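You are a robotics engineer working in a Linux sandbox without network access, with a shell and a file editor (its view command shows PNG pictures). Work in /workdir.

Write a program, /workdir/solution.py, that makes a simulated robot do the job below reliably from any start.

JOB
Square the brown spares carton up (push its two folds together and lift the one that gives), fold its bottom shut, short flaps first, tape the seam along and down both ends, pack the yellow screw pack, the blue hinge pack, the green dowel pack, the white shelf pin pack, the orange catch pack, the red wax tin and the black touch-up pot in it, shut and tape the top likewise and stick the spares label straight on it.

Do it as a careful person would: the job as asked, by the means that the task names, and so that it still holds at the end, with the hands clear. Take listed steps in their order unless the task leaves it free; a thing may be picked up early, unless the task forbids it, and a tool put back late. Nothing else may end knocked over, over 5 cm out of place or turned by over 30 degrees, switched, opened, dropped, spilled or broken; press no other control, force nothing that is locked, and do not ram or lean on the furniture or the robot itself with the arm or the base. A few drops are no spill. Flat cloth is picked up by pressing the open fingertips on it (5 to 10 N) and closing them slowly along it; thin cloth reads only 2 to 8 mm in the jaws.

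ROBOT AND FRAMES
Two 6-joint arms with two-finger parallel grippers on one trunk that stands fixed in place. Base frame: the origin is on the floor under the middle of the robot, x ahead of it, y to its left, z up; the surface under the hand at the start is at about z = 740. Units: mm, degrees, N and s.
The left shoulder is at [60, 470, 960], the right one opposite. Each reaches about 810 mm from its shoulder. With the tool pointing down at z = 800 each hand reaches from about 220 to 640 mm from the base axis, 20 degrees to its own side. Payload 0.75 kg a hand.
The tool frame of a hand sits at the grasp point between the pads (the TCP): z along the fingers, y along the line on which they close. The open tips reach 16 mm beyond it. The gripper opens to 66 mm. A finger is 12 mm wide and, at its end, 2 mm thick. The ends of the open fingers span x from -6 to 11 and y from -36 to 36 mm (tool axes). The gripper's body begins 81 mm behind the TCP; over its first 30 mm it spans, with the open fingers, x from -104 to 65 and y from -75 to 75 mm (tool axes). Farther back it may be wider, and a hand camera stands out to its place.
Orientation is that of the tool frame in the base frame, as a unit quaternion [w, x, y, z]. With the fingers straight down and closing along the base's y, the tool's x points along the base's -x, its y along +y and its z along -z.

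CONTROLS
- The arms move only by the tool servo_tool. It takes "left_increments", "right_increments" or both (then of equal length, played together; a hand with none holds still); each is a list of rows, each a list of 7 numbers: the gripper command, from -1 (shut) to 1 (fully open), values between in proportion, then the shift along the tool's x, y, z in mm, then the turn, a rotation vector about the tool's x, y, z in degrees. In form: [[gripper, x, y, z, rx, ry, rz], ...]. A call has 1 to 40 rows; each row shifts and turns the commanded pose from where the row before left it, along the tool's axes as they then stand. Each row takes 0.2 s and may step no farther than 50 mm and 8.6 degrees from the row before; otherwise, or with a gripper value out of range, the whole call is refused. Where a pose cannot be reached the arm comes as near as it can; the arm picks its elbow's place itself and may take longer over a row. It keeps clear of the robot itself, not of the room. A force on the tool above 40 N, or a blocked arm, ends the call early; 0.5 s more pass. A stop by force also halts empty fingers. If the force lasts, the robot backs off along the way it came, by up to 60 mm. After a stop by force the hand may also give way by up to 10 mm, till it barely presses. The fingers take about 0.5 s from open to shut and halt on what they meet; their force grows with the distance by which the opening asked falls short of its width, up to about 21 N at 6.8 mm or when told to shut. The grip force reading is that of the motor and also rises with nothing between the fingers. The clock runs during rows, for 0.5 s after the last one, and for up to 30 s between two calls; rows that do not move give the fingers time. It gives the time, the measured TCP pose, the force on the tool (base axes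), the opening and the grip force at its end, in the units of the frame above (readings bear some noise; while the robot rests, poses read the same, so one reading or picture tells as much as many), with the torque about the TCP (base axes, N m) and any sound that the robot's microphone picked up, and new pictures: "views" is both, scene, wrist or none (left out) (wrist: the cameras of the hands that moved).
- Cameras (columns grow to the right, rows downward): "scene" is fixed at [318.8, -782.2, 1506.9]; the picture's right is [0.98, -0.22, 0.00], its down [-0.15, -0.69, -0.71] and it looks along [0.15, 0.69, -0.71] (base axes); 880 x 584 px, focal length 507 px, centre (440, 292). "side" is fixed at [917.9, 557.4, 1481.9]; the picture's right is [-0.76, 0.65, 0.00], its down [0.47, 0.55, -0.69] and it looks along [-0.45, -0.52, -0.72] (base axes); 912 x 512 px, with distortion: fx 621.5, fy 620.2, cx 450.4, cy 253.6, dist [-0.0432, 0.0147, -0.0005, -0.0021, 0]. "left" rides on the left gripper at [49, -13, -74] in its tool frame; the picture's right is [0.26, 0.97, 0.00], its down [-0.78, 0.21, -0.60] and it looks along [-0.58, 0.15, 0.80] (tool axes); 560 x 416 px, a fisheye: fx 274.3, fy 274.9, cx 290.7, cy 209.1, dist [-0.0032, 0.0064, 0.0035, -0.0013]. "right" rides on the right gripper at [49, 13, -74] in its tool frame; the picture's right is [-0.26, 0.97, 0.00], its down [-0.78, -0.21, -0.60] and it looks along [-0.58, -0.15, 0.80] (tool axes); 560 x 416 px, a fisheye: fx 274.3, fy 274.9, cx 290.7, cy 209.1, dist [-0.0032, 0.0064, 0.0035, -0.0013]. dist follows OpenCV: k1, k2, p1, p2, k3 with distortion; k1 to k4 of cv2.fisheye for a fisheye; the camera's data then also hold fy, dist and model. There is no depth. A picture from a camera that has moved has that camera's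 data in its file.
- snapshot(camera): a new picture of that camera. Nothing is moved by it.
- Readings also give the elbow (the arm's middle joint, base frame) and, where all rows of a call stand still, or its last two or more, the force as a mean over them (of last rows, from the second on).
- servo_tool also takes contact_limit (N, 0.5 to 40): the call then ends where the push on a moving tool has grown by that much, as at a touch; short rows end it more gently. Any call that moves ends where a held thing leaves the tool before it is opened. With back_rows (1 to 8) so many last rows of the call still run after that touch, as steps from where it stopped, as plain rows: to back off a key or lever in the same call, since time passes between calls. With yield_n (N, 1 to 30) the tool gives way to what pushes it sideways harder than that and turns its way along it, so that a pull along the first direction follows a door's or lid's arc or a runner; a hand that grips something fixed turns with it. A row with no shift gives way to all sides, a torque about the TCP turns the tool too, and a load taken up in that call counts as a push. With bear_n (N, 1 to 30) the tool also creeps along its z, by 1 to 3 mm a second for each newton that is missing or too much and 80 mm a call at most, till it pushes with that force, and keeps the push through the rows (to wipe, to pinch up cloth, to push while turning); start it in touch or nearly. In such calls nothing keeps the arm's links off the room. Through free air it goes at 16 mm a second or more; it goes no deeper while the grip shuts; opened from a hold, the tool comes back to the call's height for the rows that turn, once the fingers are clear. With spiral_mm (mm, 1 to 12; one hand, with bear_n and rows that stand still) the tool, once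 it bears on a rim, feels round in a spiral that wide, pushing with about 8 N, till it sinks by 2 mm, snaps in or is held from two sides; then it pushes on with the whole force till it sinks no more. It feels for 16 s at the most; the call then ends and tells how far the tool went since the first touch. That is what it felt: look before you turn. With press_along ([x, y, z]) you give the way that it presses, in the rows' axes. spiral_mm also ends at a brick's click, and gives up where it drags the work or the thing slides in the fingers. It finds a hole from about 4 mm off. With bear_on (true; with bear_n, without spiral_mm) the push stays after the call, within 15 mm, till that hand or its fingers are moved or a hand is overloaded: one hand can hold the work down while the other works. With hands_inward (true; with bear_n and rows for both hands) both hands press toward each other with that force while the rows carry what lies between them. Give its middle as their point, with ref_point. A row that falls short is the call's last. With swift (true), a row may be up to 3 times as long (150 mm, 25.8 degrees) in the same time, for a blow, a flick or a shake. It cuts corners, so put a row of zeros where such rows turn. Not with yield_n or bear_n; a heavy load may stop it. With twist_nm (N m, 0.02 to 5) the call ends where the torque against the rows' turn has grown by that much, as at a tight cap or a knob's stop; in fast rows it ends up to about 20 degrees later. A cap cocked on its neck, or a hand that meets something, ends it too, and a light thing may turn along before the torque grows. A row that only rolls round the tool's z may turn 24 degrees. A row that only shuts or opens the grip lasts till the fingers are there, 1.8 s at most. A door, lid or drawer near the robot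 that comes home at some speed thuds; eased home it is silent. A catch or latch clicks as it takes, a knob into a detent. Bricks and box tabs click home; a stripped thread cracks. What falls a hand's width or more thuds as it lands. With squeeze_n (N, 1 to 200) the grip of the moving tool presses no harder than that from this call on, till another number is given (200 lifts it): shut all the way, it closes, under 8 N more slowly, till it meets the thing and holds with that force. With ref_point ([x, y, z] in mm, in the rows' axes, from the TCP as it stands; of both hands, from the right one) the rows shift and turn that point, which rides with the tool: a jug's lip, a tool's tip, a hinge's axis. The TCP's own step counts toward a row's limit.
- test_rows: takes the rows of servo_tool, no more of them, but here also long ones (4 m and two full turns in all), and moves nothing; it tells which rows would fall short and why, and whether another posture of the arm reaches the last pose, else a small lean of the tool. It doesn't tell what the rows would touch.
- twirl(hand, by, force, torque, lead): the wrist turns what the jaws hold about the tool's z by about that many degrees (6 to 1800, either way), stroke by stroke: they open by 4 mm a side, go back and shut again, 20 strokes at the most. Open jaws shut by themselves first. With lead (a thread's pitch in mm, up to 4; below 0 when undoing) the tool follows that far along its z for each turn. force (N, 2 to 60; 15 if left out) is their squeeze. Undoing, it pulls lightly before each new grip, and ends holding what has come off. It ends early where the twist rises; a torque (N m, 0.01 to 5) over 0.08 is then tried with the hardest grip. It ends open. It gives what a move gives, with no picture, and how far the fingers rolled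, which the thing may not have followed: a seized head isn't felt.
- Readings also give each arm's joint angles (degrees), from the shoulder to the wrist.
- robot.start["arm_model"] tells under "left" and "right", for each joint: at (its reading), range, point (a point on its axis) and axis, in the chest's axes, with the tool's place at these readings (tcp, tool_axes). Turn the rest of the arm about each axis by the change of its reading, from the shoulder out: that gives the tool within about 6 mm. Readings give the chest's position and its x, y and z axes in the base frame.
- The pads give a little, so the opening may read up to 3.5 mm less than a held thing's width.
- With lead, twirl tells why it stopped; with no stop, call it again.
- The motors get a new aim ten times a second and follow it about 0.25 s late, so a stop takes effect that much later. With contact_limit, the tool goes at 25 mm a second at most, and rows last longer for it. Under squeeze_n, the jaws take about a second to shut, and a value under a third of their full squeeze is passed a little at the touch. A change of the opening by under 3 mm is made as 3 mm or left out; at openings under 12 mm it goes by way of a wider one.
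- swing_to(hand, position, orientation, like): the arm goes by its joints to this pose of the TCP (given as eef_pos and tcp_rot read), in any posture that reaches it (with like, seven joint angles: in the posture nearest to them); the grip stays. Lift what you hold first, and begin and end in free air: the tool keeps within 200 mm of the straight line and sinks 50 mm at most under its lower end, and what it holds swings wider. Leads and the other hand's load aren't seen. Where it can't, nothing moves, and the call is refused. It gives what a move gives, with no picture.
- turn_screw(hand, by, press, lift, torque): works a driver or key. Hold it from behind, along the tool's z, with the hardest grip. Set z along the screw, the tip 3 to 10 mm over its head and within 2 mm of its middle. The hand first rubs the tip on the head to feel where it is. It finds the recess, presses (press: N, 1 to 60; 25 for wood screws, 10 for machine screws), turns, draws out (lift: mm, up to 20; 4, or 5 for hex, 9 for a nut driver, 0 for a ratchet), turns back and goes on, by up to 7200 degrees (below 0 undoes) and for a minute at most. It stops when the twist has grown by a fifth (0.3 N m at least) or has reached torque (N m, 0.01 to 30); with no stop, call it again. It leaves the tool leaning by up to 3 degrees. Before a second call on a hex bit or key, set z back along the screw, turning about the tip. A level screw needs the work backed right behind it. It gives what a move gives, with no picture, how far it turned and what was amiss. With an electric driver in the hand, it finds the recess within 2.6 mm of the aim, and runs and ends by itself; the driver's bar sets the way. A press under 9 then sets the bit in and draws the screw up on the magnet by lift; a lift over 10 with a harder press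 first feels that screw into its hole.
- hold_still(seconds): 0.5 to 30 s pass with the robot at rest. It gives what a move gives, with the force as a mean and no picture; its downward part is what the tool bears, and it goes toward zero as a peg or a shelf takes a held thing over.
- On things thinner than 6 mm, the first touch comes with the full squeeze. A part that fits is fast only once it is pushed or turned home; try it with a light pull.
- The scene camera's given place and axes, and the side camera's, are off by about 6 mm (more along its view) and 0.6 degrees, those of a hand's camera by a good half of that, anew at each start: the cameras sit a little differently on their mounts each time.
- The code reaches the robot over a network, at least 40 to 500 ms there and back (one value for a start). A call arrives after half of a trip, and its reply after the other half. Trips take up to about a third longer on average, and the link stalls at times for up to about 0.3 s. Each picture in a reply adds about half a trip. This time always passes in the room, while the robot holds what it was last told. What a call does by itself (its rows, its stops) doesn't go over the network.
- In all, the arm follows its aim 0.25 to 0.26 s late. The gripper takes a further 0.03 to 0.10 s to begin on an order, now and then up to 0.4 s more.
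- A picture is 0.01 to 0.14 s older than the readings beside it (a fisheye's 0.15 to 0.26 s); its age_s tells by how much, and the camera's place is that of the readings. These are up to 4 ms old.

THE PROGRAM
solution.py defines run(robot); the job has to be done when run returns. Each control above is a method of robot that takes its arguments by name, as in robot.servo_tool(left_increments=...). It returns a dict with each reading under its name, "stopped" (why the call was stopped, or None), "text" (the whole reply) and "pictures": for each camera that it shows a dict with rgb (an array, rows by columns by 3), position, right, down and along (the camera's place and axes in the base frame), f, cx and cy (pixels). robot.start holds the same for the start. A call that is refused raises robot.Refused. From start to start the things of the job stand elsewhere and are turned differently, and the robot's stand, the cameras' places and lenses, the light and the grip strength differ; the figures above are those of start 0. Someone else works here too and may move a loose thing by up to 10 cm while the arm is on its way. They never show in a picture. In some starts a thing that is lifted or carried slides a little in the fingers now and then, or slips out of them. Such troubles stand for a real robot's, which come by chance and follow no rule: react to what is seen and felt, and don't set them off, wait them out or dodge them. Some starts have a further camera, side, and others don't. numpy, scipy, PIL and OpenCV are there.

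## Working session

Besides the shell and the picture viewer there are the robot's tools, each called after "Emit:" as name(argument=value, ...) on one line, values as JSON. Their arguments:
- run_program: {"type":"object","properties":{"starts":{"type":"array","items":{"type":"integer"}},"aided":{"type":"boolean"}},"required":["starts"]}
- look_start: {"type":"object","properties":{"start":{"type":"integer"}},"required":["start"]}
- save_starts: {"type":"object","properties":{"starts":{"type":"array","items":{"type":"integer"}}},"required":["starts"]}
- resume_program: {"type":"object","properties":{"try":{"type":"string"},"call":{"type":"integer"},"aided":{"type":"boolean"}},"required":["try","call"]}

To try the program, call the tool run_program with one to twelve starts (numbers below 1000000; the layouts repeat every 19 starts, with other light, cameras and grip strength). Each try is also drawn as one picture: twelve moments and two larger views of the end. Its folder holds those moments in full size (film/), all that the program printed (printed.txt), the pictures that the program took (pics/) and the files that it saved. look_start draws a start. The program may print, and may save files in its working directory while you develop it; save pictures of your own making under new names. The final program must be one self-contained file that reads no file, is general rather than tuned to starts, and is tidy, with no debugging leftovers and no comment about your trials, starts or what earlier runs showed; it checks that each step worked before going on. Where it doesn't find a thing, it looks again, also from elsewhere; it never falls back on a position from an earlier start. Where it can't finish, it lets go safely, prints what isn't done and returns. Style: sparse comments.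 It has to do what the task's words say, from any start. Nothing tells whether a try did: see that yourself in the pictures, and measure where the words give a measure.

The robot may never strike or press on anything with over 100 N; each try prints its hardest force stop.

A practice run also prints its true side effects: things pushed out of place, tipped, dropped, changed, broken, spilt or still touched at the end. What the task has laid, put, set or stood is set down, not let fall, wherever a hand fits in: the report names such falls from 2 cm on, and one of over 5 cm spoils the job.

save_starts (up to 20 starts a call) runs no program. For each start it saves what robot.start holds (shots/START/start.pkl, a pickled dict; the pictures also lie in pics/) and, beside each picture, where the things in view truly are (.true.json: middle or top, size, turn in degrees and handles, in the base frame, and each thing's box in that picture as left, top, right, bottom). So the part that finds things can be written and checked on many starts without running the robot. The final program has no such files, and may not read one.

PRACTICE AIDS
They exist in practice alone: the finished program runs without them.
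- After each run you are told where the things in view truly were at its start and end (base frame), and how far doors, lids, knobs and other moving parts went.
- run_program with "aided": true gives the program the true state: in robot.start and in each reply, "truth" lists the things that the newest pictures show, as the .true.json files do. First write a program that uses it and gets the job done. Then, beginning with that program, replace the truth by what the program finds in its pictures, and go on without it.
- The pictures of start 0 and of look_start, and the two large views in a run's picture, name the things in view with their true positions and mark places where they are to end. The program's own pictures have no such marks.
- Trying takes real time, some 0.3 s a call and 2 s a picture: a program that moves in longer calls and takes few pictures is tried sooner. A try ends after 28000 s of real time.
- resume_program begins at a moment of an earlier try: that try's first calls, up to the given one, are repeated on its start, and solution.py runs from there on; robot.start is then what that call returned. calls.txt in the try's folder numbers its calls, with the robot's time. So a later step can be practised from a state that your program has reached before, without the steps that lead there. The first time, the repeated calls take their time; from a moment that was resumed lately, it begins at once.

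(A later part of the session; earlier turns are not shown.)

```bash
cd /workdir; ls; wc -l *.py
```

```text
__pycache__
ba.py
build.py
c2.py
cam.py
core.py
d1.py
devrun.py
dry.py
exp.py
kin.py
old
p1_arm.py
p3_job.py
pics
runs
sh.py
shots
show.py
solution.py
start0
tools.py
v
   58 ba.py
    3 build.py
   29 c2.py
   44 cam.py
  136 core.py
    7 d1.py
   40 devrun.py
   24 dry.py
    9 exp.py
   27 kin.py
  256 p1_arm.py
  185 p3_job.py
   11 sh.py
   12 show.py
  496 solution.py
   18 tools.py
 1355 total
```

```bash
cd /workdir; cat p1_arm.py
```

```text
import cv2
import numpy as np
from scipy.optimize import least_squares
from scipy.spatial.transform import Rotation

X, Y, Z = np.eye(3)
HANDS = ('left', 'right')
SIDE = {'left': -1, 'right': 1}
TABLE = 740.0


class Stuck(Exception):
    """A step could not be done."""


def sn(a):
    return np.sin(np.radians(a))


def cs(a):
    return np.cos(np.radians(a))


def vec(*v):
    return np.array(v, float)


def norm(v):
    return float(np.linalg.norm(v))


def unit(v):
    return np.asarray(v, float) / norm(v)


def wrap(a, period=360):
    return (a + period / 2) % period - period / 2


def heading(v):
    return float(np.degrees(np.arctan2(v[1], v[0])))


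def rot(axis, a):
    x, y, z = axis
    K = np.array([[0, -z, y], [z, 0, -x], [-y, x, 0]])
    return np.eye(3) + sn(a) * K + (1 - cs(a)) * K @ K


def spin(v):
    return Rotation.from_rotvec(v, degrees=True).as_matrix()


def turn_between(A, B):
    return Rotation.from_matrix(A.T @ B).as_rotvec(degrees=True)


def frame(z, x=None, y=None):
    z = unit(z)
    x = np.cross(y, z) if x is None else x - z * (x @ z)
    return np.column_stack([unit(x), np.cross(z, unit(x)), z])


def tool(azimuth=0, lean=0, roll=0):
    """Fingers down, tipped by lean toward the azimuth."""
    return rot(Z, azimuth) @ rot(Y, 180 - lean) @ rot(Z, roll)


def tip_at(p, R, y=0):
    return p - R @ vec(0, y, 16)


# ---------------------------------------------------------------- arms

SHOULDER = {'left': vec(60, 470, 960), 'right': vec(60, -470, 960)}
JOINT_SIGN = {'left': vec(-1, 1, 1, -1, 1, -1), 'right': np.ones(6)}
LOW, HIGH = vec(-175, -104, 19, -175, -105, -175), vec(175, 70, 178, 175, 126, 175)
UPPER, FORE, HAND, KINK = 305.86, 300.0, 199.7, 11.23
GIVE = vec(0.78, 0.27, 0.24, 0.9, 0.8, 1.5)  # degrees a joint yields per N m
DRAG = vec(0.2, 0.48, 0.42, 0.05, 0.05, 0.35)  # degrees it trails by friction
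SAG = vec(0, 0.155, 0.24, 0.3, 0.3, 0)


def chain(h, q):
    A, upper, fore = rot(Z, q[0]), q[1] + KINK, q[1] + q[2]
    elbow = SHOULDER[h] + UPPER * A @ vec(sn(upper), 0, cs(upper))
    B = A @ rot(Y, fore)
    wrist = elbow + FORE * B[:, 2]
    C = B @ rot(Z, q[3])
    D = C @ rot(Y, q[4])
    axes = np.array([Z, A[:, 1], A[:, 1], B[:, 2], C[:, 1], D[:, 2]])
    points = np.array([SHOULDER[h], SHOULDER[h], elbow, wrist, wrist, wrist])
    return wrist + HAND * D[:, 2], D @ rot(Z, q[5]), axes, points


def fk(h, q):
    return chain(h, q)[:2]


def ik(h, p, R, near=None):
    w = p - HAND * R[:, 2] - SHOULDER[h]
    c = (w @ w - UPPER ** 2 - FORE ** 2) / (2 * UPPER * FORE)
    e = np.arccos(np.clip(c, -1, 1))
    upper = np.arctan2(np.hypot(*w[:2]), w[2]) - np.arctan2(FORE * np.sin(e), UPPER + FORE * np.cos(e))
    M = (rot(Z, heading(w)) @ rot(Y, np.degrees(upper + e))).T @ R
    q = vec(heading(w), np.degrees(upper) - KINK, np.degrees(e) + KINK,
            heading(M[:, 2]), np.degrees(np.arccos(np.clip(M[2, 2], -1, 1))), heading((-M[2, 0], M[2, 1])))
    if near is None:
        return q
    both = (q, q * vec(1, 1, 1, 1, -1, 1) + vec(0, 0, 0, 180, 0, 180))
    return min((near + wrap(k - near) for k in both), key=lambda k: np.abs(k - near).sum())


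def margin(q):
    return min((q - LOW).min(), (HIGH - q).min())


def torques(h, q, wrench):
    p, _, axes, points = chain(h, q)
    return np.cross(axes, p - points) @ wrench[:3] / 1000 + axes @ wrench[3:]


def own_weight(h, q):
    hand = np.r_[-8 * Z, np.cross(fk(h, q)[1] @ vec(-0.015, 0, -0.11), -8 * Z)]
    fore = 1.05 * sn(q[1] + q[2])
    return torques(h, q, hand) + vec(0, 3.2 * sn(q[1] + KINK) + fore, fore, 0, 0, 0)


class Arm:
    """Joint readings plus offset are the true angles; commands allow for give, friction and sag."""

    def __init__(self, h):
        self.h, self.offset, self.grip = h, np.zeros(6), 1.0

    def read(self, reply):
        h = self.h
        R = Rotation.from_quat(np.roll(reply[h + '_tcp_rot'], -1)).as_matrix()
        near = np.delete(reply[h + '_joint angles'], 2) * JOINT_SIGN[h]
        self.q = ik(h, vec(*reply[h + '_eef_pos']), R, near)
        self.p, self.R = fk(h, self.q + self.offset)
        self.width = reply[h + '_width']

    def rebase(self, q):
        self.goal, self.loaded, self.sent = q.copy(), q.copy(), q.copy()
        self.load, self.way, self.trim = np.zeros((3, 6))

    @property
    def aim(self):
        return fk(self.h, self.goal + self.offset)

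    @property
    def miss(self):
        return self.p - self.aim[0]

    def row(self, q, load):
        loaded = q + GIVE * torques(self.h, q + self.offset, load)
        self.way = np.clip(self.way + (loaded - self.loaded) / 0.15, -1, 1)
        self.trim = self.trim * np.exp(-np.abs(q - self.goal).max() / 15)
        send = loaded + DRAG * self.way - SAG * own_weight(self.h, q) + self.trim
        (pa, Ra), (pb, Rb) = fk(self.h, self.sent), fk(self.h, send)
        self.goal, self.loaded, self.sent, self.load = q, loaded, send, load
        return np.r_[self.grip, Ra.T @ (pb - pa), turn_between(Ra, Rb)].tolist()

    def plan(self, p=None, R=None, grip=None, force=None):
        """Returns the way to a waypoint as a function of 0..1, and its length in mm, degrees and N."""
        (p0, R0), q0, f0 = self.aim, self.goal + self.offset, self.load
        p, R = p0 if p is None else vec(*p), R0 if R is None else R
        f = f0 if force is None else np.r_[force, np.zeros(6 - len(force))]
        self.grip = self.grip if grip is None else grip
        turn, roll = turn_between(R0, R), ik(self.h, p, R)[5] - q0[5]
        wide = norm(turn) > 60 or abs(roll) > 120
        tilt = np.cross(R0[:, 2], R[:, 2]) + 1e-9
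        angle = np.degrees(np.arctan2(norm(tilt), R0[:, 2] @ R[:, 2]))

        def at(s):
            Rs = rot(unit(tilt), angle * s) @ R0 if wide else R0 @ spin(turn * s)
            q = ik(self.h, p0 + (p - p0) * s, Rs, self.goal + self.offset)
            if wide:
                q[5] = q0[5] + roll * s
            if margin(q) < 0 or np.abs(q - self.offset - self.goal).max() > 30:
                raise Stuck(f'the {self.h} hand cannot reach {np.round(p)}')
            return q - self.offset, f0 + (f - f0) * s
        return at, (norm(p - p0), angle + abs(roll) * 1.2 if wide else norm(turn), norm(f - f0))


class Body:
    def __init__(self, robot):
        self.robot, self.heard = robot, []
        self.arm = {h: Arm(h) for h in HANDS}
        self.left, self.right = self.arm['left'], self.arm['right']
        self.take(robot.start)
        for arm in self.arm.values():
            arm.rebase(arm.q)

    def take(self, reply):
        self.reply = reply
        self.heard += (reply.get('heard') or '').split(', ')
        for arm in self.arm.values():
            arm.read(reply)
        return reply

    def resync(self, h):
        """Makes the commanded pose known again by sending the arm to where it stands."""
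        arm = self.arm[h]
        q = arm.q.copy()
        p, R = fk(h, q)
        self.take(self.robot.swing_to(hand=h, position=p.tolist(), like=np.insert(q * JOINT_SIGN[h], 2, 0).tolist(),
                                      orientation=np.roll(Rotation.from_matrix(R).as_quat(), 1).tolist()))
        arm.rebase(q)

    def send(self, rows, **options):
        for i in range(0, len(next(iter(rows.values()))), 40):
            reply = self.take(self.robot.servo_tool(**{h + '_increments': r[i:i + 40] for h, r in rows.items()}, **options))
            if reply['stopped']:
                for arm in self.arm.values():
                    if arm.h in rows or 'its limit' in reply['stopped']:
                        arm.rebase(arm.q)
                raise Stuck(reply['stopped'])

    def go(self, *ways, step=30, turn=6, hold=1, settle=0, tol=1.2, **options):
        """Each way maps hands to (position, orientation, grip, force exerted); what is left out stays."""
        rows = {h: [] for way in ways for h in way}
        saved = {h: dict(vars(self.arm[h])) for h in rows}
        try:
            for way in ways:
                plans = {h: self.arm[h].plan(*way.get(h, ())) for h in rows}
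                n = int(np.ceil(max(1, *(max(d / step, a / turn, f / 3) for _, (d, a, f) in plans.values()))))
                for h, (at, _) in plans.items():
                    rows[h] += [self.arm[h].row(*at((i + 1) / n)) for i in range(n)]
        except Stuck:
            for h in rows:
                vars(self.arm[h]).update(saved[h])
            raise
        self.send({h: r + self.still(h, hold) for h, r in rows.items()}, **options)
        for _ in range(settle):
            off = [self.arm[h] for h in rows if norm(self.arm[h].miss) > tol]
            if not off:
                break
            for arm in off:
                arm.trim = np.clip(arm.trim + arm.goal - arm.q, -2.5, 2.5)
            self.send({arm.h: [arm.row(arm.goal, arm.load)] + self.still(arm.h, 1) for arm in off})

    def still(self, h, n):
        return [[float(self.arm[h].grip), 0, 0, 0, 0, 0, 0]] * n

    def move(self, h, *waypoints, **options):
        self.go(*({h: w} for w in waypoints), **options)

    def jaws(self, hands, grip, **options):
        self.go({h: (None, None, grip) for h in hands}, hold=3, **options)

    def shifted(self, h, d):
        return self.arm[h].aim[0] + d,

    def wait(self, seconds):
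        self.take(self.robot.hold_still(seconds=seconds))
```

```bash
cd /workdir; cat p3_job.py; cat devrun.py; cat exp.py; cat build.py; cat dry.py; cat d1.py
```

```text
# ---------------------------------------------------------------- the carton

LONG, WIDE, FLAP, CARD = 122.0, 87.0, 87.0, 3.5  # half sizes between mid-planes, flap length, thickness
RIM = {'bottom': TABLE + 186.5, 'top': TABLE + 104.5}  # height of the long flaps' creases
WORK = vec(482, 45, -90)  # where the carton is squared up
STAND = vec(365, 0, -90)
TAPING = vec(362, -122, -30)
PACKING = vec(385, 35, -70)
NO_FORCE = np.zeros(3)


class Place:
    """Level axes: a along the carton toward the right hand's end, b across it."""

    def __init__(self, pose, z):
        self.pose, self.o, self.R = vec(*pose[:3]), vec(pose[0], pose[1], z), rot(Z, pose[2])
        self.a, self.b, self.yaw = self.R[:, 0], self.R[:, 1], pose[2]

    def at(self, *v):
        return self.o + self.R @ vec(*v)


def steps(a, b, size):
    return np.linspace(a, b, int(np.ceil(norm(np.subtract(b, a)) / size)) + 1)[1:]


def facing(h, p, lean, roll=0):
    return tool(heading(p - SHOULDER[h]), lean, roll)


REST = {'left': (vec(330, 330, 1060), tool(-30, 10), 1, NO_FORCE), 'right': (vec(300, -400, 1060), tool(15, 10), 1, NO_FORCE)}


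def rest(bot, hands=HANDS):
    bot.go({h: (np.r_[bot.arm[h].aim[0][:2], max(bot.arm[h].aim[0][2], 1040)], None, None, NO_FORCE) for h in hands},
           {h: REST[h] for h in hands})


def drag_flat(bot, C):
    """Slides the flat carton to the work place with a fingertip of each hand."""
    def press(pose, z, force=0):
        P = Place(pose, TABLE)
        R = {h: tool(pose[2] + 90 + 25 * SIDE[h], 15) for h in HANDS}
        return {h: (tip_at(P.at(s, -20, z), R[h]), R[h], -1, -Z * force) for h, s in zip(HANDS, (-40, 210))}
    bot.go(press(C.pose, 150), press(C.pose, 35), settle=1)
    bot.go(press(C.pose, 12), press(C.pose, 12, 7), step=6)
    bot.go(*(press(p, 12, 7) for p in steps(C.pose, WORK, 8)), step=8, turn=2)
    bot.go(press(WORK, 14), press(WORK, 70), step=12)


def square_up(bot, C):
    """The left hand pins the lower flap's ledge; the right pushes the far fold in and lifts it."""
    RL = frame(-Z * cs(46) + C.b * sn(46), x=-C.a)

    def ledge(v, z, force=0):
        return tip_at(C.at(20, v, z), RL, -2), RL, -1, -Z * force

    def fork(s, z, lean):
        R = frame(-Z * cs(lean) - C.a * sn(lean), x=-C.b)
        return tip_at(C.at(s, -30, z), R, -33), R, 1

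    def arc(t):
        return fork(120 + 160 * cs(t) + CARD * sn(t), CARD + 160 * sn(t) - CARD * cs(t), min(14 + 0.6 * t, 50 + 0.1 * t))
    bot.go({'left': ledge(-146, 60), 'right': fork(299, 70, 14)})
    bot.go({'left': ledge(-144, 10), 'right': fork(299, 3, 14)}, step=12, settle=3)
    bot.move('left', ledge(-132, 10), ledge(-124, 3), ledge(-124, 3, 12), step=3)
    C.o += C.b * 9
    bot.move('right', fork(284, 3, 14), fork(282, 20, 16), *map(arc, steps(8, 40, 8)), step=4)
    bot.move('right', *map(arc, steps(40, 138, 8)), step=8)
    bot.wait(15)
    bot.move('right', *map(arc, steps(138, 62, 8)), step=10)
    bot.go({'left': (bot.left.aim[0] + vec(-10, 0, 25), None, None, NO_FORCE), 'right': bot.shifted('right', vec(0, -30, 30))},
           {'left': (vec(290, C.o[1], 860),), 'right': bot.shifted('right', vec(0, -50, 110))}, {'left': (vec(280, C.o[1] + 10, 990),)})


def stand_up(bot, C, shear):
    """Takes the lying tube by its two short bottom flaps and stands it with them up."""
    def pinch(c, yaw, pitch, depth=15, grip=-1, slant=0):
        Rc = rot(Z, yaw) @ rot(X, -pitch)
        R = frame(Rc @ vec(0, cs(15), -sn(15)), y=-Rc[:, 0])
        return {h: (c + Rc @ vec(SIDE[h] * LONG + slant, depth - 133.5, 30), R, grip) for h in HANDS}
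    c, slant = C.at(0, 0, 88.5), 117 * cs(shear)
    out = pinch(c, C.yaw, 0, -26, 1, slant)
    bot.go({h: (p + vec(-10, -40 * SIDE[h], 140), R, 1) for h, (p, R, _) in out.items()})
    bot.go(out, settle=1)
    bot.go(pinch(c, C.yaw, 0, 15, 1, slant), step=10)
    bot.jaws(HANDS, -1)
    if min(arm.width for arm in bot.arm.values()) < 1.2:
        raise Stuck('a short flap was missed')
    keys = np.array([[*c, C.yaw, 0], [*c + 25 * Z, C.yaw, 0], [c[0] - 15, c[1] / 2, 915, -90, 30],
                     [410, 0, 917, -90, 60], [*STAND[:2], 900, -90, 90], [*STAND[:2], 876, -90, 90]])
    way = [k for a, b in zip(keys, keys[1:]) for k in steps(a, b, 10)]
    bot.go(pinch(c, C.yaw, 0), *(pinch(k[:3], *k[3:]) for k in way), step=12, turn=4, hold=2)
    bot.jaws(HANDS, 0)
    bot.go(pinch(keys[-1, :3], -90, 90, -35, 0), step=12)


def fold_short(bot, B, most):
    """Bends both short flaps past flat, so that they stay nearly shut."""
    def push(t, out=0, up=0, bent=0):
        way = {}
        for h in HANDS:
            o = B.a * SIDE[h]
            along, face = Z * cs(t) - o * sn(t), o * cs(t) + Z * sn(t)
            R = frame(-Z * cs(20) - o * sn(20), x=-o)
            p = B.o + o * (LONG + out) + Z * (up - 4) + 66 * along + 1.7 * face
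            way[h] = (tip_at(p - R[:, 0] * 6 * cs(min(t, 90)), R), R, 0.6, -face * 3.5 * bent)
        return way
    bot.go(push(0, 25, 65))
    bot.go(push(0, 16), settle=1)
    bot.go(*(push(t, bent=min(1, t / 25)) for t in np.r_[0, steps(0, most, 10)]), step=10)
    bot.wait(15)
    bot.go(*(push(t) for t in steps(most, 50, 12)), push(45, up=75), step=15)


def carry(bot, B, pose, weight):
    """Lifts the carton by its two long flaps and sets it down at another pose."""
    def pinch(pose, up=0, grip=-1, force=0):
        P, way = Place(pose, B.o[2]), {}
        for h, lean in zip(HANDS, (30, 10)):
            R = frame(-Z * cs(lean) - P.a * SIDE[h] * sn(lean), x=P.a * SIDE[h])
            way[h] = (P.at(SIDE[h] * 55, -SIDE[h] * WIDE, 74 + up), R, grip, Z * force / 2)
        return way
    bot.go(pinch(B.pose, 65, 0.5))
    bot.go(pinch(B.pose, 0, 0.5), step=12, settle=1)
    bot.jaws(HANDS, -1)
    if min(arm.width for arm in bot.arm.values()) < 1.2:
        raise Stuck('a long flap was missed')
    bot.go(pinch(B.pose, 12, force=weight), *(pinch(p, 12, force=weight) for p in steps(B.pose, pose, 10)), step=10, turn=4)
    bot.go(pinch(pose), step=4, settle=1, tol=2)
    bot.jaws(HANDS, 0)
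    bot.go(pinch(pose, 55, 0), step=15)


def fold_long(bot, B):
    """Pushes both long flaps shut, then holds them with the two fingers of the left hand."""
    tools = {'left': tool(B.yaw - 45, 38), 'right': tool(B.yaw + 90, 30)}

    def push(t, out=0, up=0, force=0):
        way = {}
        for h, R in tools.items():
            o = -B.b * SIDE[h]
            along, face = Z * cs(t) - o * sn(t), o * cs(t) + Z * sn(t)
            p = B.o + o * (WIDE + out) + Z * up + 56 * along + (3 + 3 * cs(t)) * face
            way[h] = (tip_at(p, R), R, -1, -face * force)
        return way
    bot.go(push(0, 25, 70))
    bot.go(push(0, 16), settle=1)
    for a, z in ((0, 30), (30, 55), (55, 78)):
        bot.go(*(push(t, force=6.5 * min(1, t / 20)) for t in steps(a, z, 6)), step=6, settle=2, tol=2.5)
        report(bot, B)
    bot.go(push(84, force=7), push(90, force=11), step=6)
    report(bot, B)
    bot.wait(12)
    bot.left.trim *= 0
    bot.move('left', push(90)['left'], push(70, up=70)['left'], hold_shut(B, 8, 95))
    bot.move('left', hold_shut(B, 8, 66), settle=1)
    bot.move('left', hold_shut(B, 0, 30, 3), hold_shut(B, 0, 4, 10), step=6)
    bot.right.trim *= 0
    bot.go({'right': push(90)['right'], 'left': hold_shut(B, 0, 4, 20)}, {'right': push(90, up=25)['right']},
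           {'right': push(90, 50, 110)['right']})


def hold_shut(B, v, z, force=0):
    R = tool(B.yaw - 20, 38)
    return tip_at(B.at(-68, v, z), R), R, 1, -Z * force


# ---------------------------------------------------------------- the tape gun

ROLLER, GUN_MASS_AT, GUN_WEIGHT = vec(235, -31, 0), vec(120, 8, -3), 4.5  # from the middle of the handle
SPLAY = 27  # angle between the fingers and the handle while the gun hangs


def take_gun(bot, G):
    """Grips the handle from above and lifts it, so that the gun swings nose down in the jaws."""
    def at(x, z, lean, grip=-1, force=0):
        return G.at(x, 0, z), tool(G.yaw, lean, 180), grip, Z * force
    bot.move('right', at(10, 150, 5, 0.7), at(10, 50, 5, 0.7), settle=1)
    bot.move('right', at(10, 0, 5, 0.7), step=10, settle=1)
    bot.jaws(['right'], -1)
    if not 18 < bot.right.width < 27:
        raise Stuck('the tape gun was missed')
    bot.move('right', at(20, 60, 12, force=2), at(45, 140, 12, force=2), at(75, 195, 0, force=2.5), at(85, 245, -2, force=4.5),
             at(80, 290, -SPLAY, force=4.5), step=10, turn=3)
"dev only: truth eyes, state log for resume"
import pickle,glob,copy,os
np.set_printoptions(precision=1,suppress=True,linewidth=200)
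DQ0={'left':vec(0.25,-0.05,-0.07,-1.2,0.2,-2.13)*JOINT_SIGN['left'],'right':vec(1.8,-0.09,0.24,-4.,-1.56,-2.18)}
LOG=[]; T={}; MEM={}
_take=Body.take
def take(self,r):
    if LOG is not None and hasattr(self.left,'goal'): pass
    return _take(self,r)
def truth(bot,cam='scene'):
    r=bot.robot.snapshot(camera=cam)
    now={t['name'].replace('brown spares carton ','').replace('brown spares ',''):t for t in r.get('truth',[])}; T.update(now); return now
def mark(bot,name):
    truth(bot); LOG.append((bot.reply['t'],name,{h:copy.deepcopy(vars(a)) for h,a in bot.arm.items()},dict(T),copy.deepcopy(MEM))); pickle.dump(LOG,open('log.pkl','wb'))
    print('MARK',name,'t=%.1f'%bot.reply['t'])
def begin(robot,run=None,name=None):
    bot=Body(robot) if not run else None
    if run:
        L=pickle.load(open(glob.glob(f'/workdir/runs/{run}*/log.pkl')[0],'rb')); i=[l[1] for l in L].index(name); LOG.extend(L[:i+1])
        bot=Body.__new__(Body); bot.robot=robot; bot.heard=[]; bot.arm={h:Arm(h) for h in HANDS}; bot.left,bot.right=bot.arm['left'],bot.arm['right']
        for h,a in bot.arm.items(): vars(a).update(L[i][2][h])
        T.update(L[i][3]); MEM.update(L[i][4]); bot.wait(0.5)
    else:
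        for h,a in bot.arm.items(): a.offset=DQ0[h]; bot.resync(h)
    return bot
def true_pose(bot,kind):
    truth(bot); c=T['carton']
    if kind=='flat': return Place([*c['centre'][:2],c['yaw']],TABLE)
    yaw=-60+wrap(c['yaw']+60,180); p=T['inside']['top']
    return Place([p[0],p[1],yaw],RIM[kind])
def report(bot,B=None,tag=''):
    now=truth(bot); c=now.get('carton'); R=np.eye(3) if B is None else B.R
    print(tag,'  ',T['inside']['top'],c and (c['yaw'],c['tilt']),' '.join(''.join(w[0] for w in k.split())+':%.0f'%t['now'] for k,t in sorted(now.items()) if 'now' in t),'missL',bot.left.miss@R,'R',bot.right.miss@R,[h for h in bot.heard if h]); bot.heard=[]
def true_gun(bot):
    truth(bot); t=T['red carton tape gun']; H=t['handles'][0]; return Place([H[0],H[1],t['yaw']],H[2])
def gun_in_hand(bot):
    truth(bot); t=T['red carton tape gun']; H=np.array(t['handles'][0]); d=np.array(t['centre'])-H
    y=-bot.right.R[:,1]; e=d-y*(d@y); ang=np.degrees(np.arctan2(d@y,norm(e)))-10.7
    x=unit(e)*cs(ang)+y*sn(ang); y=unit(y-x*(x@y)); G=np.c_[x,y,np.cross(x,y)]
    return H,G,ang,np.degrees(np.arctan2(-bot.right.R[:,2]@G[:,2],bot.right.R[:,2]@unit(e))),(bot.right.p-H)@G
def run(robot):
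    bot=begin(robot)
    drag_flat(bot,true_pose(bot,'flat')); report(bot); mark(bot,'dragged')
    square_up(bot,true_pose(bot,'flat')); report(bot); mark(bot,'square')
    stand_up(bot,true_pose(bot,'flat'),T['right wall']['now']); report(bot); mark(bot,'stood')
    fold_short(bot,true_pose(bot,'bottom'),138); report(bot); mark(bot,'short')
    carry(bot,true_pose(bot,'bottom'),TAPING,1.3); report(bot); mark(bot,'carried')
    fold_long(bot,true_pose(bot,'bottom')); report(bot); mark(bot,'long')
    take_gun(bot,true_gun(bot)); print(gun_in_hand(bot)[2:]); mark(bot,'gun')
import sys
parts=['p1_arm.py','p3_job.py','devrun.py','exp.py'] if len(sys.argv)<2 else sys.argv[1:]
open('solution.py','w').write('\n\n'.join(open(p).read() for p in parts))
"runs exp.py against a kinematic stand-in to catch reach errors"
import pickle,sys,numpy as np
src=open('solution.py').read(); g={}; exec(compile(src,'solution.py','exec'),g)
globals().update({k:v for k,v in g.items() if not k.startswith('__')})
class Fake:
    def __init__(s):
        s.start=pickle.load(open('shots/0/start.pkl','rb')); s.pose={h:[vec(*s.start[h+'_eef_pos']),Rotation.from_quat(np.roll(s.start[h+'_tcp_rot'],-1)).as_matrix()] for h in HANDS}; s.t=0; s.n=0; s.w=3; s.minm={h:(999,) for h in HANDS}
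    def rep(s):
        r={'t':s.t,'stopped':None}; s.n+=1
        for h,(p,R) in s.pose.items():
            q=ik(h,p,R); r.update({h+'_eef_pos':p,h+'_tcp_rot':np.roll(Rotation.from_matrix(R).as_quat(),1),h+'_joint angles':np.insert(q*JOINT_SIGN[h],2,0),h+'_width':s.w})
        return r
    def servo_tool(s,**k):
        for h in HANDS:
            for r in k.get(h+'_increments',[]):
                assert norm(r[1:4])<50 and norm(r[4:])<8.6,(h,r)
                p,R=s.pose[h]; s.pose[h]=[p+R@r[1:4],R@spin(r[4:])]; q=ik(h,*s.pose[h]); m=min(margin(q),abs(q[4])-10)
                if m<s.minm[h][0]: s.minm[h]=(round(m),q.round(),p.round())
        s.t+=0.5+0.2*max(len(k.get(h+'_increments',[])) for h in HANDS); return s.rep()
    def swing_to(s,**k): return s.rep()
    def hold_still(s,seconds): s.t+=seconds; return s.rep()
    def show(s,tag): print(tag,'t%.0f n%d'%(s.t,s.n),s.minm); s.minm={h:(999,) for h in HANDS}
F=Fake(); bot=Body(F); g['report']=lambda *a,**k:None
exec(open(sys.argv[1]).read())
drag_flat(bot,Place([405,20,-95],740)); F.show('drag')
square_up(bot,Place(WORK,740)); F.show('sq')
stand_up(bot,Place(WORK+[9,0,0],740),85); F.show('stand')
fold_short(bot,Place(STAND,RIM['bottom']),138); F.show('short')
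carry(bot,Place(STAND,RIM['bottom']),TAPING,1.3); F.show('carry')
fold_long(bot,Place(TAPING,RIM['bottom'])); F.show('long')
F.w=22; take_gun(bot,Place([345,-384,2],778)); F.show('gun')
```

```bash
cd /workdir; cat c2.py; ls old runs; ls runs/040_start0; cat cam.py; cat ba.py; cat sh.py
```

```text
from core import *
SIDE={'left':-1,'right':1}
def path(L): return {h:[w[h] for w in L] for h in L[0]}
def pinch(h,c,Rc,t=15,w0=30,d=15,flip=1):
    sg=SIDE[h]
    z=Rc@[0,cs(t),-sn(t)]; R=frame(z,y=-flip*Rc[:,0])
    return np.array(c,float)+Rc@[sg*122,-133.5+d,w0],R
class Box:
    "standing carton: o = middle of the plane of the long flaps' creases, a toward the right hand's end"
    def __init__(s,o,az): s.o=np.array(o,float); s.az=az; s.R=rot(Z,az); s.a,s.b=s.R[:,0],s.R[:,1]
    def at(s,*v): return s.o+s.R@np.array(v,float)
def short(h,B,th,r=66,lean=22,side=0,g=1,out=0,up=0):
    o=B.a*SIDE[h]
    p=B.o+o*(122+out)+Z*(up-4)+r*(Z*cs(th)-o*sn(th))+1.7*(o*cs(th)+Z*sn(th))
    R=frame(-Z*cs(lean)-o*sn(lean),x=-o)
    return p-R@[6*cs(min(th,90)),0,16],R,g
def longp(B,sg,th,a,r=76,out=0,up=0): return B.at(a,sg*(87-r*sn(th)+1.7*cs(th)+out),r*cs(th)+1.7*sn(th)+up)
def lean_tool(az,lean,roll=0): return tool(az,lean,roll)
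ROLL=np.array([235,-31,0.]); GRIP=np.array([-20,0,-9.]); COM=np.array([120,8,-3.]); WG=4.5
def gunpose(B,a,z,lam,F=(0,0),phi=30,v=0):
    "roller centre at (a,z), handle leaning lam toward -a; F=(along a, along z) pressed by the roller"
    G=frame(-B.b,x=-Z*cs(lam)+B.a*sn(lam)); r=B.at(a,v,z); p=r+G@(GRIP-ROLL); f=B.a*F[0]+Z*F[1]
    M=(np.cross(r-p,f)+np.cross(G@(COM-GRIP),Z*WG))/1000; tw=9*np.tanh(M@G[:,2]/1.0)
    return p,rot(G[:,2],tw)@frame(G@[cs(phi),0,-sn(phi)],y=-G[:,1]),-1,np.r_[f+Z*WG,M]
def gunstate(b,B):
    t=b.T['red carton tape gun']; H=np.array(t['handles'][0]); d=np.array(t['centre'])-H
    y=-b.R.R[:,1]; e=d-y*(d@y); ang=np.degrees(np.arctan2(d@y,np.linalg.norm(e)))-10.7
    x=unit(e)*cs(ang)+y*sn(ang); y=unit(y-x*(x@y)); r=H+x*235-y*31
    print('  gun roller',(r-B.o)@B.R,'lam %.0f oop %.0f phi %.0f twist %.0f'%(np.degrees(np.arcsin(x@B.a)),np.degrees(np.arcsin(x@B.b)),np.degrees(np.arccos(unit(e)@b.R.R[:,2])),ang),'grip',(b.R.p-H)@np.c_[x,y,np.cross(x,y)],'w',b.R.w,'F',b.R.F@B.R,b.heard); b.heard=[]
old:
an1.py
an2.py
an3.py
an4.py
an5.py
an6.py
an7.py
c2.py
chk.py
core.py
dev.py

runs:
002_start1
003_start0
004_start0
005_start0
006_start0
007_start0
008_start0
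009_start0
010_start0
011_start0
012_start0
013_start0
013_start4
014_start0
015_start0
016_start0
017_start0
018_start0
019_start0
020_start0
021_start0
022_start0
023_start0
024_start0
025_start0
026_start0
027_start0
028_start0
029_start0
030_start0
031_start0
032_start0
033_start0
034_start0
035_start0
036_start0
037_start0
038_start0
039_start0
040_start0
calls.txt
film
film.png
log.pkl
pics
printed.txt
solution.py
import numpy as np,cv2,json
from kin import *
class Cam:
    def __init__(s,d):
        s.p=np.array(d['position'],float); s.R=Rot.from_matrix(np.column_stack([d['right'],d['down'],d['along']])).as_matrix()
        s.f=np.array([d['f'],d.get('fy',d['f'])]); s.c=np.array([d['cx'],d['cy']]); s.model=d.get('model'); s.k=np.array(d.get('dist',[0]*5),float); s.rgb=d.get('rgb')
    def proj(s,P):
        P=np.asarray(P,float); v=(P-s.p)@s.R; k=s.k
        if s.model=='fisheye':
            r=np.hypot(v[...,0],v[...,1])+1e-9; t=np.arctan2(r,v[...,2]); t2=t*t
            u=v[...,:2]*(t*(1+t2*(k[0]+t2*(k[1]+t2*(k[2]+t2*k[3]))))/r)[...,None]
        else:
            u=v[...,:2]/np.maximum(v[...,2:],1e-3); x,y=u[...,0],u[...,1]; r2=np.minimum(x*x+y*y,3); g=1+r2*(k[0]+r2*(k[1]+r2*k[4]))
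            u=np.stack([x*g+2*k[2]*x*y+k[3]*(r2+2*x*x),y*g+k[2]*(r2+2*y*y)+2*k[3]*x*y],-1)
        return u*s.f+s.c
    def ray(s,uv):
        u=(np.asarray(uv,float)-s.c)/s.f; k=s.k
        if s.model=='fisheye':
            d=np.linalg.norm(u,axis=-1)+1e-9; t=d.copy()
            for _ in range(6):
                t2=t*t; t=d/(1+t2*(k[0]+t2*(k[1]+t2*(k[2]+t2*k[3]))))
            v=np.concatenate([u*(np.sin(t)/d)[...,None],np.cos(t)[...,None]],-1)
        else:
            w=u.copy()
            for _ in range(6):
                x,y=w[...,0],w[...,1]; r2=x*x+y*y; g=1+r2*(k[0]+r2*(k[1]+r2*k[4]))
                w=(u-np.stack([2*k[2]*x*y+k[3]*(r2+2*x*x),k[2]*(r2+2*y*y)+2*k[3]*x*y],-1))/g[...,None]
            v=np.concatenate([w,np.ones_like(w[...,:1])],-1); v/=np.linalg.norm(v,axis=-1,keepdims=True)
        return v@s.R.T
    def at(s,uv,z):
        r=s.ray(uv); return s.p+r*((z-s.p[2])/r[...,2])[...,None]
    def top(s,z,x0,x1,y0,y1,res=1.):
        "top view: x up, y left"
        xs=np.arange(x1,x0,-res); ys=np.arange(y1,y0,-res); G=np.stack([*np.meshgrid(xs,ys,indexing='ij'),np.full((len(xs),len(ys)),z)],-1)
        u=s.proj(G).astype(np.float32); return cv2.remap(s.rgb,u[...,0],u[...,1],cv2.INTER_CUBIC)
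def load(f):
    d=json.load(open(f.replace('.png','.json'))); d['rgb']=cv2.imread(f)[...,::-1].copy(); return Cam(d)
def grid(im,x1,y1,res,step=50):
    im=im[...,::-1].copy(); h,w=im.shape[:2]
    for x in range(int(x1//step*step),int(x1-h*res),-step):
        r=int((x1-x)/res); cv2.line(im,(0,r),(w,r),(255,255,0),1); cv2.putText(im,str(x),(2,r-2),0,0.4,(255,255,255))
    for y in range(int(y1//step*step),int(y1-w*res),-step):
        c=int((y1-y)/res); cv2.line(im,(c,0),(c,h),(255,255,0),1); cv2.putText(im,str(y),(c+2,12),0,0.4,(255,255,255))
    return im
import sys,pickle,time
from cam import *
from dev import ik,SH
from scipy.sparse import lil_matrix,coo_matrix
import scipy.sparse as sp
from scipy.sparse.linalg import spsolve
from scipy.sparse.csgraph import connected_components
np.set_printoptions(precision=2,suppress=True,linewidth=200)
run=sys.argv[1]
start,out=pickle.load(open(f'runs/{run}/cal.pkl','rb'))
cams=[Cam(start['pictures'][c]) for c in('scene','side')]+[Cam(o[2]) for o in out]
masks={}
for h in SH:
    st=np.array([o[2]['rgb'].max(2) for o in out if o[0]==h]); m=(np.percentile(st,80,axis=0)<75).astype(np.uint8)
    masks[h]=1-cv2.dilate(m,np.ones((9,9),np.uint8))
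sift=cv2.SIFT_create(1500,contrastThreshold=0.008); F=[]
res=1.2; x1,y1=800,750
for i,c in enumerate(cams):
    xs=np.arange(x1,230,-res); ys=np.arange(y1,-620,-res); G=np.stack([*np.meshgrid(xs,ys,indexing='ij'),np.full((len(xs),len(ys)),750.)],-1)
    u=c.proj(G).astype(np.float32); g=cv2.GaussianBlur(cv2.cvtColor(c.rgb,cv2.COLOR_RGB2GRAY),(0,0),0.6)
    m=masks[out[i-2][0]] if i>1 else np.ones(g.shape,np.uint8)
    im=cv2.remap(g,u[...,0],u[...,1],cv2.INTER_CUBIC,borderMode=cv2.BORDER_REPLICATE); mm=cv2.remap(m,u[...,0],u[...,1],cv2.INTER_NEAREST)
    if i>1: mm[np.linalg.norm(G-c.p,axis=2)>2.0*(c.p[2]-745)]=0
    mm=cv2.erode(mm,np.ones((9,9),np.uint8))
    k,d=sift.detectAndCompute(im,mm); pts=np.array([a.pt for a in k]); keep=np.array([a.size for a in k])<25
    W=np.c_[x1-pts[:,1]*res,y1-pts[:,0]*res,np.full(len(pts),750.)][keep]; F.append((W,c.proj(W),d[keep],np.array([a.angle for a in k])[keep]))
off=np.cumsum([0]+[len(f[0]) for f in F]); E=[]
for i in range(len(F)):
    for j in range(i):
        a,b=F[i],F[j]; D=np.sqrt(np.maximum((a[2]**2).sum(1)[:,None]+(b[2]**2).sum(1)[None]-2*a[2]@b[2].T,0))
        near=(np.abs(a[0][:,None,0]-b[0][None,:,0])<60)&(np.abs(a[0][:,None,1]-b[0][None,:,1])<60)&(np.abs((a[3][:,None]-b[3][None]+180)%360-180)<25)
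        D[~near]=1e4; o=np.argsort(D,1)[:,:2]; r=np.arange(len(D)); ok=(D[r,o[:,0]]<0.7*D[r,o[:,1]])&(D[r,o[:,0]]<220)
        if ok.sum()<12: continue
        H,inl=cv2.findHomography(a[0][ok,:2],b[0][o[ok,0],:2],cv2.RANSAC,6)
        if H is None or inl.sum()<10: continue
        inl=inl.ravel()>0; E+=list(zip(off[i]+r[ok][inl],off[j]+o[ok,0][inl]))
E=np.array(E); n,lab=connected_components(coo_matrix((np.ones(len(E)),(E[:,0],E[:,1])),shape=(off[-1],off[-1])),directed=False)
ci=np.concatenate([[i]*len(f[0]) for i,f in enumerate(F)]); UV=np.concatenate([f[1] for f in F]); WW=np.concatenate([f[0] for f in F])
cnt=np.bincount(lab); dup=np.bincount(lab[np.unique(lab*100+ci,return_index=True)[1]],minlength=n)<cnt
sel=(cnt[lab]>=3)&~dup[lab]; ci,UV,WW=ci[sel],UV[sel],WW[sel]; _,pi=np.unique(lab[sel],return_inverse=True)
P=np.stack([np.bincount(pi,WW[:,k])/np.bincount(pi) for k in range(3)],1); print(len(P),len(ci),np.bincount(ci))
ray=np.zeros((len(ci),3))
for i,c in enumerate(cams): ray[ci==i]=c.ray(UV[ci==i])@c.R
Cp=np.array([c.p for c in cams]); CR=np.array([c.R for c in cams]); Cp0,CR0=Cp.copy(),CR.copy(); fo=np.array([c.f[0] for c in cams])[ci]; N=len(cams)
def skew(v):
    S=np.zeros(v.shape+(3,)); S[...,0,1]=-v[...,2];S[...,0,2]=v[...,1];S[...,1,0]=v[...,2];S[...,1,2]=-v[...,0];S[...,2,0]=-v[...,1];S[...,2,1]=v[...,0]; return S
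for it in range(30):
    d=P[pi]-Cp[ci]; L=np.linalg.norm(d,axis=1); e=d/L[:,None]; rw=np.einsum('nij,nj->ni',CR[ci],ray); r=(e-rw)*fo[:,None]
    rn=np.linalg.norm(r,axis=1); s=max(0.5,10*0.75**it); w=1/np.sqrt(1+(rn/s)**2)/0.5
    JP=(np.eye(3)-e[:,:,None]*e[:,None])/L[:,None,None]*(fo*w)[:,None,None]; JR=skew(rw)*(fo*w)[:,None,None]
    rows=np.arange(len(ci)*3).reshape(-1,3,1)+np.zeros((1,1,3),int); k=np.arange(3)[None,None]+np.zeros((1,3,1),int)
    J=coo_matrix((np.r_[JP.ravel(),-JP.ravel(),JR.ravel()],(np.r_[rows.ravel(),rows.ravel(),rows.ravel()],np.r_[(6*N+3*pi[:,None,None]+k).ravel(),(6*ci[:,None,None]+k).ravel(),(6*ci[:,None,None]+3+k).ravel()])),shape=(len(ci)*3,6*N+3*len(P))).tocsr()
    pw=np.r_[np.tile([1/5]*3+[150]*3,2),np.tile([1/30]*3+[10]*3,N-2),np.tile([1e-4,1e-4,1/200],len(P))]
    pr=np.r_[np.c_[Cp-Cp0,Rot.from_matrix(CR@CR0.transpose(0,2,1)).as_rotvec()].ravel(),((P-750)*[0,0,1]).ravel()]
    dx=spsolve((J.T@J+sp.diags(pw**2+1e-6)).tocsc(),-(J.T@(r*w[:,None]).ravel()+pw**2*pr))
    c=dx[:6*N].reshape(-1,6); Cp+=c[:,:3]; CR=Rot.from_rotvec(c[:,3:]).as_matrix()@CR; P+=dx[6*N:].reshape(-1,3)
print('res',np.percentile(rn,[50,75,90])); print(np.histogram(P[:,2],np.arange(725,800,3)))
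pickle.dump((Cp,CR,Cp0,CR0,P,np.bincount(ci)),open(f'runs/{run}/ba.pkl','wb'))
import sys
from tools import *
# sh.py run cols scale  n_cam:x0,y0,x1,y1 ...
d=glob.glob('runs/'+sys.argv[1]+'*')[0]+'/pics/'; cols=int(sys.argv[2]); W=int(sys.argv[3]); ims=[]; lab=[]
for a in sys.argv[4:]:
    cam,idx,box=(a.split(':')+['',''])[:3]; fs=sorted(f for f in glob.glob(d+'*_'+cam+'.png') if not os.path.basename(f).startswith('000'))
    for i in (map(int,idx.split(',')) if idx else range(len(fs))):
        im=cv2.imread(fs[i])
        if box: x0,y0,x1,y1=map(int,box.split(',')); im=im[y0:y1,x0:x1]
        s=W/im.shape[1]; ims.append((255*(cv2.resize(im,None,fx=s,fy=s,interpolation=cv2.INTER_CUBIC if s>1 else cv2.INTER_AREA)/255.)**0.75).astype(np.uint8)); lab.append(os.path.basename(fs[i])[:-4])
montage(ims,cols,1,'v/a.png',lab)
```

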